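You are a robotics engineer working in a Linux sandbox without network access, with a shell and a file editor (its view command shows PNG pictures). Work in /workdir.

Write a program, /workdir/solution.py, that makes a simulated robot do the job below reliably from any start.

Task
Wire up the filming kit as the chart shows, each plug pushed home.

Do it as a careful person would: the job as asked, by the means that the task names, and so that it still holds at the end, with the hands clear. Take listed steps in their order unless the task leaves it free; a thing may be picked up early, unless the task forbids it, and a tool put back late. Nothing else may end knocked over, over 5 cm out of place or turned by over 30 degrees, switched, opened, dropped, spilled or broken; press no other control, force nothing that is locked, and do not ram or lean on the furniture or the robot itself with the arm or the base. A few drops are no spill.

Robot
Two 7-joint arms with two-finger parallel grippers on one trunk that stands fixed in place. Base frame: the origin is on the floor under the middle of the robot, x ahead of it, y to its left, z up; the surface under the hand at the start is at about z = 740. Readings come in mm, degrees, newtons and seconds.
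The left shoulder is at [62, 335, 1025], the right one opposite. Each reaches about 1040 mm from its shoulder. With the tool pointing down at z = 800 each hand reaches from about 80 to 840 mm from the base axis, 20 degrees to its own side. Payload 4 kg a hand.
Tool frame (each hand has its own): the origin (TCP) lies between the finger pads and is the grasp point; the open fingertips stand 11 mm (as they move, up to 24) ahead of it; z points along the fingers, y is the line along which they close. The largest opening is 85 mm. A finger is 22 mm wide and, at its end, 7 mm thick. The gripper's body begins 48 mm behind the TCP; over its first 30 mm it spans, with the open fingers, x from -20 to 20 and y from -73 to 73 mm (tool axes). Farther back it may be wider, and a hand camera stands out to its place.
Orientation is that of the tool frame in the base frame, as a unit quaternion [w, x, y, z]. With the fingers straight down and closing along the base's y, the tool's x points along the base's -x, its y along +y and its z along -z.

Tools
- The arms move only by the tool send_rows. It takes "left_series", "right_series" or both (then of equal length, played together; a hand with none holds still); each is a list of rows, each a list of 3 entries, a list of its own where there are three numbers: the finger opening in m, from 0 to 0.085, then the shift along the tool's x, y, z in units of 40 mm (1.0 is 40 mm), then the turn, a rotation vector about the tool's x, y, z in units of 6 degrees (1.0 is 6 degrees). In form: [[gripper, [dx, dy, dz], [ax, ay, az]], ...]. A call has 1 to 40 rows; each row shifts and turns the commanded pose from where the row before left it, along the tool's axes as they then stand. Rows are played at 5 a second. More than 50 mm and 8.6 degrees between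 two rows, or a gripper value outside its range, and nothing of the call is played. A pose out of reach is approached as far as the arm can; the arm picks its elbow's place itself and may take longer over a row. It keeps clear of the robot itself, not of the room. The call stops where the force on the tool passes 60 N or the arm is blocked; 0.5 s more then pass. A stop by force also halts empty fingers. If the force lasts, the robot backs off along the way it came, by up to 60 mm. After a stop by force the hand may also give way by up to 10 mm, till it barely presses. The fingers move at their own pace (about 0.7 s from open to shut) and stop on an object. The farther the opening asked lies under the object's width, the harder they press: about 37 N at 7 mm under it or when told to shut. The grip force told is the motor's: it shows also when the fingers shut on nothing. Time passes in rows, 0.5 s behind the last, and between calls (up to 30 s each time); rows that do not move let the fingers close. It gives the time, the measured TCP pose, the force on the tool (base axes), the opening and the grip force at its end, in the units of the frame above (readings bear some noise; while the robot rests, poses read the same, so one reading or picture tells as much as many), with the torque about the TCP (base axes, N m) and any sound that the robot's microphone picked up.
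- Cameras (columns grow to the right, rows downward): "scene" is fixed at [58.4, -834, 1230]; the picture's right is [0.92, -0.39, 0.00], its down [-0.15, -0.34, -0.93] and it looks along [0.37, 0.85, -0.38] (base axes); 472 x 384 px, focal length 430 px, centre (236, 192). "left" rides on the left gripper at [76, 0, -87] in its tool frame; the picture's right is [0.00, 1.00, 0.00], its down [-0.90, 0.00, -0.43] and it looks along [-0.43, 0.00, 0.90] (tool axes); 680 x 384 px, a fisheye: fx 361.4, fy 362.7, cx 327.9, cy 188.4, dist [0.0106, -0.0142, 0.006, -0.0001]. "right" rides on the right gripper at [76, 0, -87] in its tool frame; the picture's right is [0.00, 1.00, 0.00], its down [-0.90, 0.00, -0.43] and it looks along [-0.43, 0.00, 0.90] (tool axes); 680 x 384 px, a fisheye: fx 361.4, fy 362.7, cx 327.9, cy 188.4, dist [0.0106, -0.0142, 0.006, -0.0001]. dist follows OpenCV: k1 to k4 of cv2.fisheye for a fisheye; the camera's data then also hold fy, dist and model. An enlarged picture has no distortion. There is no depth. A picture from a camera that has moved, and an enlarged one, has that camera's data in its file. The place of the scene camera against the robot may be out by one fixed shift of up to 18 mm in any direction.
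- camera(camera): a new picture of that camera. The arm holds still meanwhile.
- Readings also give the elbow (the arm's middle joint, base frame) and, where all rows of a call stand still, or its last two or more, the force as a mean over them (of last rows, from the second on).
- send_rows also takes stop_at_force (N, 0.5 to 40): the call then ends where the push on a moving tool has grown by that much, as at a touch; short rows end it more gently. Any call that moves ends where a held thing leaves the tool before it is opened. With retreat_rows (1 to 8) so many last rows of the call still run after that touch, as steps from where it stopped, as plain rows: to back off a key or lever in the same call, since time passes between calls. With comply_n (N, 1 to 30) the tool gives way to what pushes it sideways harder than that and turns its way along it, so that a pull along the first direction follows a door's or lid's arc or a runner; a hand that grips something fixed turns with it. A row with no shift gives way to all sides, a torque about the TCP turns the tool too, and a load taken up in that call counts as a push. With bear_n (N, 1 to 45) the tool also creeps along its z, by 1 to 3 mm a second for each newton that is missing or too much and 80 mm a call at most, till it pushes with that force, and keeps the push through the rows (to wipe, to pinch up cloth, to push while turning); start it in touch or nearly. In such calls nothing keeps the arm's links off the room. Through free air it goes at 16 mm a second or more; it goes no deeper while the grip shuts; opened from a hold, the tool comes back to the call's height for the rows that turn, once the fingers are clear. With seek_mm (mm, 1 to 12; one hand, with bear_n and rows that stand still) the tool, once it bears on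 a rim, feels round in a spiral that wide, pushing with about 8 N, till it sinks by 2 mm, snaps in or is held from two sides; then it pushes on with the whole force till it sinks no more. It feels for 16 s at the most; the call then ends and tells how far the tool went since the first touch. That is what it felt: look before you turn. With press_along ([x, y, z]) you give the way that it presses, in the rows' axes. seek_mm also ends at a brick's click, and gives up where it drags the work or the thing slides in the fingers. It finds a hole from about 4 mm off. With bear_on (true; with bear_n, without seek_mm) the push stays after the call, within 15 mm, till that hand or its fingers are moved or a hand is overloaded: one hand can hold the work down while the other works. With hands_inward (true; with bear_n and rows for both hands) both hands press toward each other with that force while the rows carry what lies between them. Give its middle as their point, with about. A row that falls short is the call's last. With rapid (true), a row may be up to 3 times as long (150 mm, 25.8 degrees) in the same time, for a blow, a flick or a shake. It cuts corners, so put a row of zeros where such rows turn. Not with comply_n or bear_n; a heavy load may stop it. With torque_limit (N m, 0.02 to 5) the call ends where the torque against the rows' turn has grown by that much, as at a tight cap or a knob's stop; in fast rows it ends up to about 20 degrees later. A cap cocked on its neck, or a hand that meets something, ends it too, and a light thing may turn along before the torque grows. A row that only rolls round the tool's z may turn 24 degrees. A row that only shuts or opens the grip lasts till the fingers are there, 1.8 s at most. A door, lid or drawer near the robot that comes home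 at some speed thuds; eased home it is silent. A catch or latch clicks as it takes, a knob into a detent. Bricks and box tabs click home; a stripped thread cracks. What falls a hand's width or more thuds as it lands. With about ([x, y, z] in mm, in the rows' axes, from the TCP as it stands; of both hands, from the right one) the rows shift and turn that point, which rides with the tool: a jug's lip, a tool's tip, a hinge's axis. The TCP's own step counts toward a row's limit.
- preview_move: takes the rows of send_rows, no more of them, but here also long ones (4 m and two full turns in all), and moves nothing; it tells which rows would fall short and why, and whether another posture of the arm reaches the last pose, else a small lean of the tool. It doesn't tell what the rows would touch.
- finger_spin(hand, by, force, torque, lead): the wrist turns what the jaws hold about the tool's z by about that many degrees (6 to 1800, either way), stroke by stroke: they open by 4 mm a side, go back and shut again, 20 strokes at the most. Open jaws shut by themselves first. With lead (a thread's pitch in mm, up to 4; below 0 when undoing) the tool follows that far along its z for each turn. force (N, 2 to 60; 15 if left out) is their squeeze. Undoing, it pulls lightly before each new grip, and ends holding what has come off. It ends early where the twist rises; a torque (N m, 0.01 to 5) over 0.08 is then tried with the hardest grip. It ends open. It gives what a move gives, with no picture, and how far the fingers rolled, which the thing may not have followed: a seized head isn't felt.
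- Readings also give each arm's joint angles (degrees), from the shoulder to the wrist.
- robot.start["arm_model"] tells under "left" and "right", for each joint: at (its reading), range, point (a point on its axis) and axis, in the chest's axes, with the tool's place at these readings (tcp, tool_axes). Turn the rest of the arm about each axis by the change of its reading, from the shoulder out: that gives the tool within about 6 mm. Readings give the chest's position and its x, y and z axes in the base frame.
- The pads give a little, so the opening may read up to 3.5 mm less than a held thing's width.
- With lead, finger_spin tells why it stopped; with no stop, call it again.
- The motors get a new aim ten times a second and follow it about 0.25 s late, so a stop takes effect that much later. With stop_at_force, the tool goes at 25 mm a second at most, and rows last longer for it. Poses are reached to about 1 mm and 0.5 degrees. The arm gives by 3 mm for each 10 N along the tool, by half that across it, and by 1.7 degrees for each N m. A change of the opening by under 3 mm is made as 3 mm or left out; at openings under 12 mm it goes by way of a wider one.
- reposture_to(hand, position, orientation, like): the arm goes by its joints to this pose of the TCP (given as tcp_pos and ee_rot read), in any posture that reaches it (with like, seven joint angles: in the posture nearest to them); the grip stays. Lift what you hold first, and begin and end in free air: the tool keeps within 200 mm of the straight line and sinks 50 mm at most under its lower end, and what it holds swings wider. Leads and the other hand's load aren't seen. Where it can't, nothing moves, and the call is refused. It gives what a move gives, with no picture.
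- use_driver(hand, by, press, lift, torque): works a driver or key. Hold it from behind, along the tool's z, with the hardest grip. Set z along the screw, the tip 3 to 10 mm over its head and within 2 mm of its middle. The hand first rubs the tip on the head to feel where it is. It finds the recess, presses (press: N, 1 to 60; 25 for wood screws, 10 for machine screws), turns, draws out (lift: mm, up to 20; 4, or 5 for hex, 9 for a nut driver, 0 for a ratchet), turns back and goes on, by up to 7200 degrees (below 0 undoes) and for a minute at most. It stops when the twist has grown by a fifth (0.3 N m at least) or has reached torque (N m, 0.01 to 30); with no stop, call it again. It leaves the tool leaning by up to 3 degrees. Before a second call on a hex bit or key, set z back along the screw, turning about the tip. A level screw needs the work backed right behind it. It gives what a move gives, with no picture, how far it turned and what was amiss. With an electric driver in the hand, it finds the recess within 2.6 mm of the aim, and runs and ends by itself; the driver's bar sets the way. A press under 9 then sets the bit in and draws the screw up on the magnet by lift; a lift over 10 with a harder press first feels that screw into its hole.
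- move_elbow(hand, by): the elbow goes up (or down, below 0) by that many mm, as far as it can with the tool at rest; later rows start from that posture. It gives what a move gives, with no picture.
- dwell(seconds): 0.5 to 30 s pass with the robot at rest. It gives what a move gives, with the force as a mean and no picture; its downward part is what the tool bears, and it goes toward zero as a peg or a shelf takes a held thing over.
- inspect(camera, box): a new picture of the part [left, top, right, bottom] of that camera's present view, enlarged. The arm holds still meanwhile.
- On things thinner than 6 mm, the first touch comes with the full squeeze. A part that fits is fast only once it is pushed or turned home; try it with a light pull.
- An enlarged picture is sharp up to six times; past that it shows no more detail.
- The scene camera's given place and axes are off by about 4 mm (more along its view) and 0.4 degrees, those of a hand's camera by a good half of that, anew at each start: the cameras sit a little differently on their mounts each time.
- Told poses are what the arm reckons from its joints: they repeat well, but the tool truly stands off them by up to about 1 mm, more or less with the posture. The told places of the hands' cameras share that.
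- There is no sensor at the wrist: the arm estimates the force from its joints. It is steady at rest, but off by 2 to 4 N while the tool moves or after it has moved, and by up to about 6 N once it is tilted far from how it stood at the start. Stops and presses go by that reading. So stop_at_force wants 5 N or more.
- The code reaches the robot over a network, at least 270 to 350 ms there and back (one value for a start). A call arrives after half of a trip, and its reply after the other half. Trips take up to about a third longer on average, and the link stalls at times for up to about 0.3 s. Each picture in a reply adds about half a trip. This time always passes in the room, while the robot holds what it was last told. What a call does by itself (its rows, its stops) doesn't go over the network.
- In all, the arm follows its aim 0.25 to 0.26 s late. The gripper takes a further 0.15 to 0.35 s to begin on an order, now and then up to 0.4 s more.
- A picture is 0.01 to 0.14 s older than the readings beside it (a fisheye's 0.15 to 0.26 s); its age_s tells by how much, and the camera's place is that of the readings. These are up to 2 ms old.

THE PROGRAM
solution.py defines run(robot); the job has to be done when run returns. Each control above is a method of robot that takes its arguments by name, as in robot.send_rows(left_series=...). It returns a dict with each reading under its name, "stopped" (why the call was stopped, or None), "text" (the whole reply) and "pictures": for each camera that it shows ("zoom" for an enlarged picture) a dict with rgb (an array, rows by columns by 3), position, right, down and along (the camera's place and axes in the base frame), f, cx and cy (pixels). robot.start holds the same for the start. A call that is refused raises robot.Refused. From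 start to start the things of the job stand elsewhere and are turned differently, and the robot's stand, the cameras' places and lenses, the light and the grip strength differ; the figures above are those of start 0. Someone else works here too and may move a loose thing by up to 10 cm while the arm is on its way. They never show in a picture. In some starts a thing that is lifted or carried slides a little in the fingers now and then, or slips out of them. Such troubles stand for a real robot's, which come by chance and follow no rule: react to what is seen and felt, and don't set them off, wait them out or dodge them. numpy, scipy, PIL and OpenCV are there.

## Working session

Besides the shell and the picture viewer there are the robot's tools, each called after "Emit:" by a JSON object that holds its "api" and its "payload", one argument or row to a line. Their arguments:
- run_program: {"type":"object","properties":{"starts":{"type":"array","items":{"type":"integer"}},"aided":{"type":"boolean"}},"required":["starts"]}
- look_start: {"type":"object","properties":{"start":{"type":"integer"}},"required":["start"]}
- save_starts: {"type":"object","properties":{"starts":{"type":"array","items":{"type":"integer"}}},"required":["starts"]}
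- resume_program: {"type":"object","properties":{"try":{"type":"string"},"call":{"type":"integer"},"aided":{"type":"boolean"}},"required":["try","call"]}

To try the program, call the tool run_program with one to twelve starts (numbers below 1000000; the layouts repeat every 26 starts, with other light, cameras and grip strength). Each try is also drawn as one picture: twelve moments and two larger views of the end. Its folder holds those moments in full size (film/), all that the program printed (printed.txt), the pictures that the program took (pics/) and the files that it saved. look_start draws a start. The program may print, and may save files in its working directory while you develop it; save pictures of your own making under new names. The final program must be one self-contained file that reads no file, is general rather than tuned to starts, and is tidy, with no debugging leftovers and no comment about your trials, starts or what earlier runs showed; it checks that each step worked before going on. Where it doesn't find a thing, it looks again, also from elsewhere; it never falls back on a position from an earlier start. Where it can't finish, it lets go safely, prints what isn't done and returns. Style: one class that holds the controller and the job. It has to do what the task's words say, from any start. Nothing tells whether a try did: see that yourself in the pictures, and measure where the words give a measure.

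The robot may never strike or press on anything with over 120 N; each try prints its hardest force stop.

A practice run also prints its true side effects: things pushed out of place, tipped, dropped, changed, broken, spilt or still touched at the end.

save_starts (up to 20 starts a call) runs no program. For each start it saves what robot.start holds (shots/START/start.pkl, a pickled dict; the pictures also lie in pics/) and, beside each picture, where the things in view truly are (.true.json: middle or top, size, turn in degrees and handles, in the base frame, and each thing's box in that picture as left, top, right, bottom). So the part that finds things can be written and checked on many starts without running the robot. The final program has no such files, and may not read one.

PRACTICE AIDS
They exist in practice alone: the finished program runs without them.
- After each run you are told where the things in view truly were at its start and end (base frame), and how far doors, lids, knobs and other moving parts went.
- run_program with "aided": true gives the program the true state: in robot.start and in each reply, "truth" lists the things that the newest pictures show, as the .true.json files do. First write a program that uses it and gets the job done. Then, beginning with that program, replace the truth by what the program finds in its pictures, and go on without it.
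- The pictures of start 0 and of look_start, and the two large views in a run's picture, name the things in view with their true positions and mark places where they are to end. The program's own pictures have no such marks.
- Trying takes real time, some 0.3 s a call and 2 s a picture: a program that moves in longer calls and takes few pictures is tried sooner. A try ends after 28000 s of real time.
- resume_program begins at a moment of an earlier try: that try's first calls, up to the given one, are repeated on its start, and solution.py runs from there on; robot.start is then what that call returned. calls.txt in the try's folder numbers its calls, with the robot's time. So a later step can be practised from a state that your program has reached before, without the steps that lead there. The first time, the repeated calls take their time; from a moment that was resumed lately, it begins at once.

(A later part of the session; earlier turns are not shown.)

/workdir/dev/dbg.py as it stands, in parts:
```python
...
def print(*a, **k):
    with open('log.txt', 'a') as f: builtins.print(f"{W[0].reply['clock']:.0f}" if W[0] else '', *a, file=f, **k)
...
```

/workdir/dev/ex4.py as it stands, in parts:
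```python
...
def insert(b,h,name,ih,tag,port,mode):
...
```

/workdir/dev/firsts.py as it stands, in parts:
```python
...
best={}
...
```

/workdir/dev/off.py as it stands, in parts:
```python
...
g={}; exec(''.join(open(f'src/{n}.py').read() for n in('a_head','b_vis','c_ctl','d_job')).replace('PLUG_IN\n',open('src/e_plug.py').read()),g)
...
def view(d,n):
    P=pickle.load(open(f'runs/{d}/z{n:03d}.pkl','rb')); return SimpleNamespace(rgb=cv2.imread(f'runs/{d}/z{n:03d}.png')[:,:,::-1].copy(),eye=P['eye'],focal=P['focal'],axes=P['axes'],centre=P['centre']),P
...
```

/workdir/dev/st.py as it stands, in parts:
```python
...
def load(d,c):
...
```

View /workdir/v/a.png

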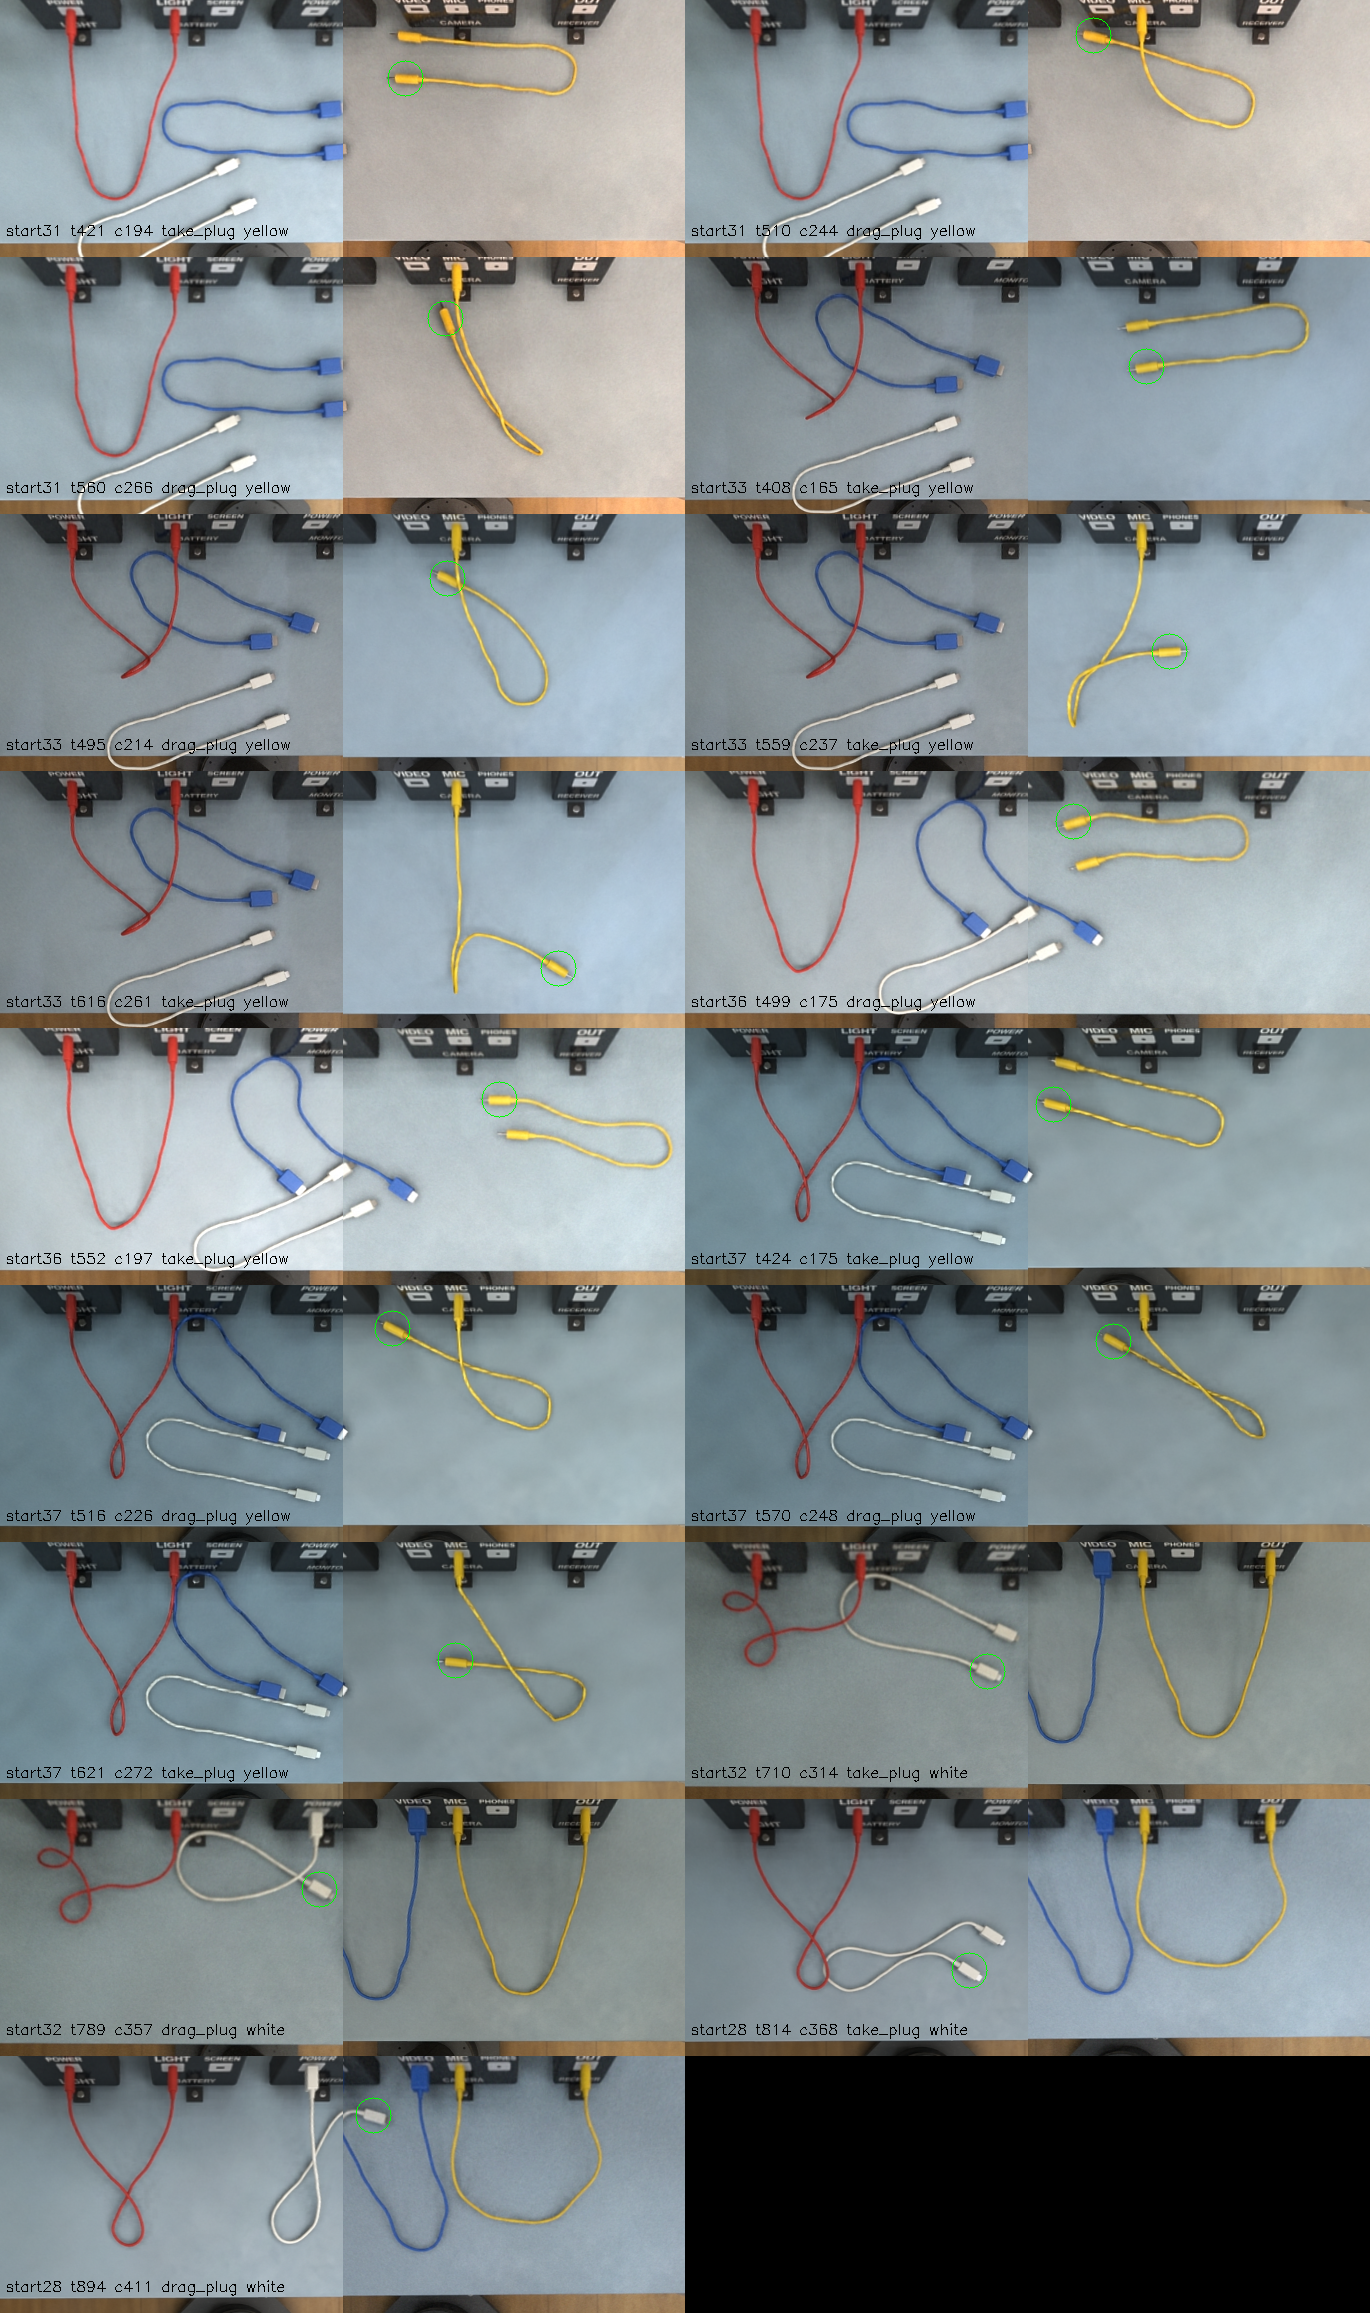

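```bash
cd /workdir && cat dev/off.py; cat > dev/scan2.py <<'E'
import sys; sys.path.insert(0,'dev')
from off import g,np
posture,tool_axes=g['posture'],g['tool_axes']
def rng(p,t):
    ys=[y for y in range(-240,121,15) if posture('left',(p,tool_axes(y,t))) is not None]
    if not ys: return '-'
    out=[];s=ys[0]
    for a,b in zip(ys,ys[1:]+[None]):
        if b!=a+15: out.append(f'{s}..{a}'); s=b
    return ','.join(out)
for x in (320,480):
  for z in (1000,1150,1300):
    print('x',x,'z',z)
    for y in (-250,-100,50,200,350,500):
        print(f'  y{y:5d}',*[f'{t}:{rng(np.array([x,y,z],float),t):22s}' for t in (20,40,60,80)])
E
python3 dev/scan2.py; grep -h -i "left the\|slip" runs/02*/log.txt | head; grep -l "thud" runs/*/*.txt | head
```

```text
# offline: run choose() on saved overviews
import sys,pickle,time,numpy as np,cv2
from types import SimpleNamespace
g={}; exec(''.join(open(f'src/{n}.py').read() for n in('a_head','b_vis','c_ctl','d_job')).replace('PLUG_IN\n',open('src/e_plug.py').read()),g)
np.set_printoptions(precision=0,suppress=True)
def view(d,n):
    P=pickle.load(open(f'runs/{d}/z{n:03d}.pkl','rb')); return SimpleNamespace(rgb=cv2.imread(f'runs/{d}/z{n:03d}.png')[:,:,::-1].copy(),eye=P['eye'],focal=P['focal'],axes=P['axes'],centre=P['centre']),P
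def setup(d,n):
    l=[l for l in open(f'runs/{d}/log.txt') if 'survey' in l][0].split()
    w=g['Wiring'].__new__(g['Wiring']); w.face,w.middle=float(l[-2]),float(l[-1]); w.edge=w.face-298
    offs=np.array([340,210,150,35,-35,-145,-195,-245,-355.]); w.ports={p:np.array([w.face,w.middle-offs.mean()+o,790]) for p,o in zip(g['PORTS'],offs)}
    w.failures=[]; w.efforts=[]; w.opening=dict(left=85,right=85); w.seated={}
    plans=[]
    for k in (n-1,n):
        v,P=view(d,k); y=P['tool'][0][1]
        plans.append(w.plan_of(v,(-np.inf,y-390),(np.inf,y+390),745)); w.trim(plans[-1]); plans[-1].view=v
        for t in P['truth']:
            if 'plug' in t['name'] and abs(t['centre'][2]-790)<5:
                for p,q in w.ports.items():
                    if np.linalg.norm(q-t['centre'])<25: w.seated[p]=1
    return w,plans
if __name__=='__main__':
    ims=[]
    for a in sys.argv[1:]:
        d,n=a.split(':'); w,plans=setup(d,int(n)); t=time.time(); s=w.choose(plans)
        print(a,round(time.time()-t,1),s and (round(s.cost),s.action.__name__,s.mark, s.arguments[2] if s.action.__name__=='take_plug' else ''))
        for plan in plans:
            im=plan.view.rgb[:,:,::-1].copy()
            for c in g['CHART']:
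                plugs=w.loose_ends(c,plans)
                S=[g['trace'](plan,c,p.pose[0]-25*p.pose[1][:,0],g['heading'](p.pose[1])+180) for p in plugs if p.plan is plan]
                if len(plugs)<len(w.free_ports(c)): S+=[s for p,s in w.lost_ends(c,plugs,plans) if p is plan]
                for s in S:
                    px=g['project'](plan.view,s+[0,0,3]).astype(int)
                    for q in px[::2]: cv2.circle(im,tuple(map(int,q)),1,(0,255,0),-1)
                    cv2.circle(im,tuple(map(int,px[0])),5,(255,0,255),1); cv2.circle(im,tuple(map(int,px[-1])),4,(0,0,0),2)
            ims.append(im[60:380])
    cv2.imwrite('v/a.png',np.vstack([np.hstack(ims[i:i+2]) for i in range(0,len(ims),2)]))
x 320 z 1000
  y -250 20:-150..30               40:-105..15               60:-150..-105,-75..0      80:-150..-120,-90..-15   
  y -100 20:-225..60               40:-90..30                60:-165..-105,-75..0      80:-165..-105            
  y   50 20:-225..-165,-120..60    40:-75..45                60:-150..-90,0..15        80:-165..-105            
  y  200 20:-225..-165,-75..60     40:-225..-210,15..45      60:-120..-90              80:-150..-90             
  y  350 20:-195..-150,-30..90     40:-195..-180,-45..-45,45..60 60:-90..-60               80:-120..-60             
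  y  500 20:-240..-225,-165..-105,-15..120 40:-165..-150,60..105     60:-60..-15               80:-90..-30              
x 320 z 1150
  y -250 20:-105..-30              40:-90..0                 60:-135..0                80:-150..-105,-75..-15   
  y -100 20:-120..15               40:-75..0                 60:-150..-15              80:-150..-30             
  y   50 20:-90..30                40:-60..15                60:-150..-15              80:-150..-90             
  y  200 20:-45..60                40:-105..-75,-30..15      60:-135..-15              80:-135..-75             
  y  350 20:-15..75                40:-75..-30,0..30         60:-120..0                80:-105..-45             
  y  500 20:-240..-240,15..120     40:-45..-30,30..75        60:-75..45                80:-75..-15              
x 320 z 1300
  y -250 20:-                      40:-90..-30               60:-120..-120,-75..-15    80:-135..-15             
  y -100 20:-90..-45               40:-75..-15               60:-135..-105,-75..-15    80:-150..-90,-60..-30    
  y   50 20:-75..-30               40:-120..-120,-60..-15    60:-135..-75,-45..-15     80:-135..-30             
  y  200 20:-45..-15               40:-105..-75,-30..-15     60:-120..-30              80:-120..-30             
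  y  350 20:0..15                  40:-75..-30,0..15         60:-75..0                 80:-90..-15              
  y  500 20:15..45                 40:-45..-15,30..45        60:-60..45                80:-60..30               
x 480 z 1000
  y -250 20:-105..-15              40:-90..15                60:-120..-90,-60..15      80:-120..15              
  y -100 20:-150..60               40:-75..45                60:-135..-90,-60..30      80:-135..-90,-60..0      
  y   50 20:-210..90               40:-60..60                60:-135..30               80:-135..-90,-60..-60    
  y  200 20:-195..90               40:-45..75                60:-120..-60,15..45       80:-120..-75             
  y  350 20:-240..-240,-180..120   40:-30..105               60:-105..-45,45..60       80:-105..-60             
  y  500 20:-240..-225,-150..120   40:-240..-240,-15..120    60:-75..-15,45..90        80:-90..-30              
x 480 z 1150
  y -250 20:-                      40:-75..-15               60:-105..-105,-75..0      80:-120..-90,-60..15     
  y -100 20:-105..15               40:-75..15                60:-120..-90,-60..15      80:-135..0               
  y   50 20:-90..45                40:-60..30                60:-135..-75,-45..15      80:-135..-75,-45..0      
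  y  200 20:-60..60                40:-30..45                60:-120..30               80:-120..-45             
  y  350 20:-45..90                40:-15..60                60:-105..45               80:-105..-30,30..30      
  y  500 20:-30..105               40:0..90                  60:-75..-15,15..60        80:-75..-15,45..45       
x 480 z 1300
  y -250 20:-                      40:-                      60:-75..-15               80:-105..-90,-60..0      
  y -100 20:-                      40:-60..0                 60:-105..-90,-60..0       80:-120..-75,-45..0      
  y   50 20:-60..-15               40:-45..15                60:-120..-75,-45..15      80:-120..0               
  y  200 20:-45..0                 40:-30..15                60:-105..-60,-30..15      80:-105..-45,-15..15     
  y  350 20:-30..30                40:-75..-75,-15..45       60:-90..-30,0..30         80:-90..30               
  y  500 20:-15..45                40:0..60                  60:-60..-15,15..60        80:-75..45               
467   SHORT left [301.5  63.8 779.7] -73 [301.1  64.5 779.4] -73 [ -3.  51. -60. 139. -73. -32. -69.] stopped in row 3 (left hand): the held thing left the tool; the commanded pose is now the measured one [1.2, -1.3, -0.3] 44 clock: 466.6 left_tcp_pos: [301.1, 64.5, 779.4] left_ee_rot: [0.139, 0.587, 0.791, -0.103] left_ft_force: [1.2, -1.3, -0.3] left_wrist_torque: [0.04, 0.1, -0.22] left_width: 0.0 left_gripper_force: 26
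509   SHORT left [432.9 192.3 773.4] 48 [432.8 191.9 772.8] 48 [ -19.   58.  -63.  114. -114.  -55. -128.] stopped in row 3 (left hand): the held thing left the tool; the commanded pose is now the measured one [0.1, -0.5, 0.1] 50 clock: 508.6 left_tcp_pos: [432.8, 191.9, 772.8] left_ee_rot: [-0.002, -0.404, 0.915, -0.001] left_ft_force: [0.1, -0.5, 0.1] left_wrist_torque: [0.05, 0.11, -0.08] left_width: 0.0 left_gripper_force:
658   SHORT right [408.5 -87.9 773.8] -127 [408.9 -87.6 773.2] -127 [ -7.  81. -90. 109. -98. -87. 132.] stopped in row 3 (right hand): the held thing left the tool; the commanded pose is now the measured one [0.0, 0.3, -0.8] 84 clock: 657.8 left_tcp_pos: [399.8, 469.2, 1099.9] left_ee_rot: [0.0, -0.001, 1.0, 0.0] left_ft_force: [-0.2, -0.2, 0.1] left_wrist_torque: [-0.06, -0.06, 0.15] left_width: 85.1 left_gripper_force: 0.0
148    push [12.1 -0.   6.1] [1. 1. 2.]  24 stopped in row 4 (left hand): the held thing left the tool; the commanded pose is now the measured one
582    push [-4.7  1.1  3.1] [-0. -2. -0.]  15 stopped in row 3 (right hand): the held thing left the tool; the commanded pose is now the measured one
1039   SHORT left [358.1  22.6 775.8] -102 [358.1  22.7 769.8] -102 [-12.  85. -90. 118. -93. -68.  -4.] stopped in row 1 (left hand): the held thing left the tool; the commanded pose is now the measured one [-0.1, -0.9, 3.3] 88 clock: 1039.3 left_tcp_pos: [358.1, 22.7, 769.8] left_ee_rot: [0.109, 0.767, 0.617, -0.136] left_ft_force: [-0.1, -0.9, 3.3] left_wrist_torque: [0.15, -0.19, 0.12] left_width: 14.4 left_gripper_force:
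559   SHORT right [423.5 -41.7 774.8] -14 [423.6 -42.2 774.5] -14 [  38.   52.  -35.  119.  -87.  -62. -156.] stopped in row 3 (right hand): the held thing left the tool; the commanded pose is now the measured one [-2.9, -0.4, 0.9] 28 clock: 559.1 left_tcp_pos: [400.0, 470.1, 1100.4] left_ee_rot: [0.001, 0.0, 1.0, 0.001] left_ft_force: [-0.7, 1.1, 0.8] left_wrist_torque: [-0.37, -0.05, 0.27] left_width: 84.8 left_gripper_force: 0.0
604   SHORT left [337.8  21.3 781.6] -71 [338.3  21.  781.1] -71 [  30.   35.  -15.  130. -150.    3.    1.] stopped in row 3 (left hand): the held thing left the tool; the commanded pose is now the measured one [-0.1, -0.4, -0.5] 9 clock: 604.1 left_tcp_pos: [338.3, 21.0, 781.1] left_ee_rot: [0.148, 0.57, 0.802, -0.102] left_ft_force: [-0.1, -0.4, -0.5] left_wrist_torque: [0.09, -0.03, -0.07] left_width: 0.4 left_gripper_force: 
1832   SHORT left [386.7 -78.8 774.1] -16 [386.9 -78.7 775. ] -15 [  23.   61.  -54.   88. -126.  -60.  -77.] stopped in row 3 (left hand): the held thing left the tool; the commanded pose is now the measured one [-0.8, 1.6, -1.4] 46 clock: 1831.9 left_tcp_pos: [386.9, -78.7, 775.0] left_ee_rot: [0.001, 0.134, 0.991, 0.003] left_ft_force: [-0.8, 1.6, -1.4] left_wrist_torque: [-0.15, -0.11, -0.02] left_width: 11.2 left_gripper_forc
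```

```bash
cd /workdir && cat > dev/scan3.py <<'E'
import sys; sys.path.insert(0,'dev')
from off import g,np
posture,tool_axes=g['posture'],g['tool_axes']
for off in (0,15,-15):
  print('off',off)
  for z in (880,960,1040,1120,1200,1280,1340):
    row=[]
    for r in (250,300,350,400,500,600,700,780):
        az=-30; p=np.array([60+r*np.cos(np.radians(az)),335+r*np.sin(np.radians(az)),z])
        ts=[t for t in range(0,91,5) if posture('left',(p,tool_axes(az+off,t))) is not None]
        row.append(f'{r}:{ts[0]}..{ts[-1]}{"*"*(len(ts)!=(ts[-1]-ts[0])//5+1)}'.ljust(12) if ts else f'{r}:-'.ljust(12))
    print(z,*row)
for z,r,t in((960,400,20),(1120,400,20),(1300,400,30),(1300,300,30),(1300,600,45),(1300,700,60)):
    az=-30; p=np.array([60+r*np.cos(np.radians(az)),335+r*np.sin(np.radians(az)),z]); print(z,r,t,posture('left',(p,tool_axes(az,t)),1.0))
E
python3 dev/scan3.py; python3 - <<'E'
import pickle
s=pickle.load(open('/workdir/runs/029_start30/state_33.pkl','rb'))
print(s['start']['arm_model']['left'])
E
```

```text
off 0
880 250:0..5     300:0..15    350:0..20    400:0..30    500:0..50    600:0..90    700:5..90    780:20..90  
960 250:0..20    300:0..25    350:0..30    400:0..40    500:0..55    600:0..90    700:10..90   780:20..90  
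1040 250:0..35    300:0..40    350:0..45    400:0..50    500:0..65    600:0..90    700:15..90   780:30..90  
1120 250:0..50    300:0..55    350:0..60    400:0..60    500:0..75    600:5..90    700:20..90   780:35..90  
1200 250:0..50    300:0..70    350:0..70    400:0..75    500:5..85    600:15..90   700:30..90   780:45..90  
1280 250:15..50   300:15..75   350:15..85   400:15..90   500:15..90   600:25..90   700:40..90   780:50..90  
1340 250:25..50   300:25..75   350:25..90   400:25..90   500:25..90   600:35..90   700:50..90   780:60..90  
off 15
880 250:0..5     300:0..15    350:0..25    400:0..30    500:0..55    600:0..85    700:5..90    780:20..90  
960 250:0..20    300:0..25    350:0..35    400:0..40    500:0..60    600:0..90    700:10..90   780:25..90  
1040 250:0..40    300:0..40    350:0..45    400:0..50    500:0..65    600:0..90    700:15..90   780:30..90  
1120 250:0..45    300:0..60    350:0..60    400:0..65    500:0..80    600:5..90    700:20..90   780:35..90  
1200 250:0..40    300:0..60    350:0..75    400:0..80    500:5..90    600:15..90   700:30..90   780:45..90  
1280 250:20..35   300:15..55   350:15..80   400:15..90   500:20..90   600:30..90   700:40..90   780:55..90  
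1340 250:-        300:30..50   350:25..85   400:25..90   500:25..90   600:40..90   700:50..90   780:60..90  
off -15
880 250:0..5     300:0..15    350:0..25    400:0..30    500:0..55    600:0..90    700:5..90    780:20..90  
960 250:0..20    300:0..25    350:0..35    400:0..40    500:0..60    600:0..90    700:10..90   780:25..90  
1040 250:0..30    300:0..40    350:0..45    400:0..50    500:0..65    600:0..90    700:15..90   780:30..90* 
1120 250:0..55*   300:0..60*   350:0..60*   400:0..55    500:0..80    600:5..90    700:20..90   780:35..90* 
1200 250:0..75*   300:0..75*   350:0..75*   400:0..80*   500:5..90*   600:15..90*  700:30..90*  780:45..90* 
1280 250:15..90*  300:10..90*  350:10..90*  400:15..90*  500:15..70   600:30..90*  700:40..90*  780:55..90* 
1340 250:45..90   300:20..90*  350:20..90*  400:20..90*  500:25..75   600:40..90*  700:50..80   780:60..80  
960 400 20 [ -36.   31.  -92.  122. -128.  -51.  -53.]
1120 400 20 [ -50.   25. -111.   99. -146.  -74.  -35.]
1300 400 30 [ -59.   19. -125.   73. -149.  -91.  -26.]
1300 300 30 [ -89.   24. -156.   81. -153.  -94.  -28.]
1300 600 45 [ -18.   23.  -82.   65. -137.  -69.  -25.]
1300 700 60 [ -11.   28.  -73.   69. -123.  -47.  -34.]
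{'at': [12.74, 20.22, -25.27, 74.72, 8.36, 86.82, 142.7], 'range': [[-175.0, 175.0], [-126.0, 126.0], [-175.0, 175.0], [2.0, 145.0], [-175.0, 175.0], [-117.0, 117.0], [-175.0, 175.0]], 'point': [[60.0, 330.0, -128.4], [61.2, 335.2, 0.0], [133.5, 325.4, 197.4], [200.6, 304.3, 395.8], [362.9, 173.7, 385.4], [447.1, 109.8, 379.7], [447.0, 109.2, 212.2]], 'axis': [[0.0, 0.0, -1.0], [0.2205, 0.9754, 0.0], [0.337, -0.0762, 0.9384], [0.5902, 0.7937, -0.1475], [0.7964, -0.6023, -0.0542], [0.6031, 0.7977, -0.0023], [-0.0004, -0.0026, -1.0]], 'slides': [False, False, False, False, False, False, False], 'tcp': [446.9, 108.9, 70.2], 'tool_axes': [[-1.0, -0.0036, 0.0004], [-0.0036, 1.0, -0.0026], [-0.0004, -0.0026, -1.0]]}
```

```bash
cd /workdir && cat > dev/ends.py <<'E'
import sys; sys.path.insert(0,'dev')
from firsts import best,g,view,np,cv2
ims=[]
for k,(d,n,face,mid) in sorted(best.items())[:12]:
    xs,ys=np.meshgrid(np.arange(face+40,face-340,-2.5),np.arange(mid+800,mid-800,-2.5),indexing='ij')
    out=np.zeros(xs.shape+(3,),np.uint8)
    for j in (n-1,n):
        v,P=view(d,j); px=np.float32(g['project'](v,np.dstack([xs,ys,np.full_like(xs,745)])))
        im=cv2.remap(v.rgb,px,None,cv2.INTER_LINEAR); mk=(ys>mid)==(P['hand']=='left'); out[mk]=im[mk][:,::-1]
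    for y in (-600,-500,500,600): cv2.line(out,(int((800-y)/2.5),0),(int((800-y)/2.5),20),(0,255,0))
    cv2.putText(out,f'L{k} {face:.0f} {mid:.0f}',(200,145),0,0.5,(255,255,255),1); ims.append(out[:152,:640])
cv2.imwrite('v/a.png',np.vstack([np.hstack(ims[i:i+2]) for i in range(0,len(ims),2)]))
E
python3 dev/ends.py
```

```text
(no output)
```

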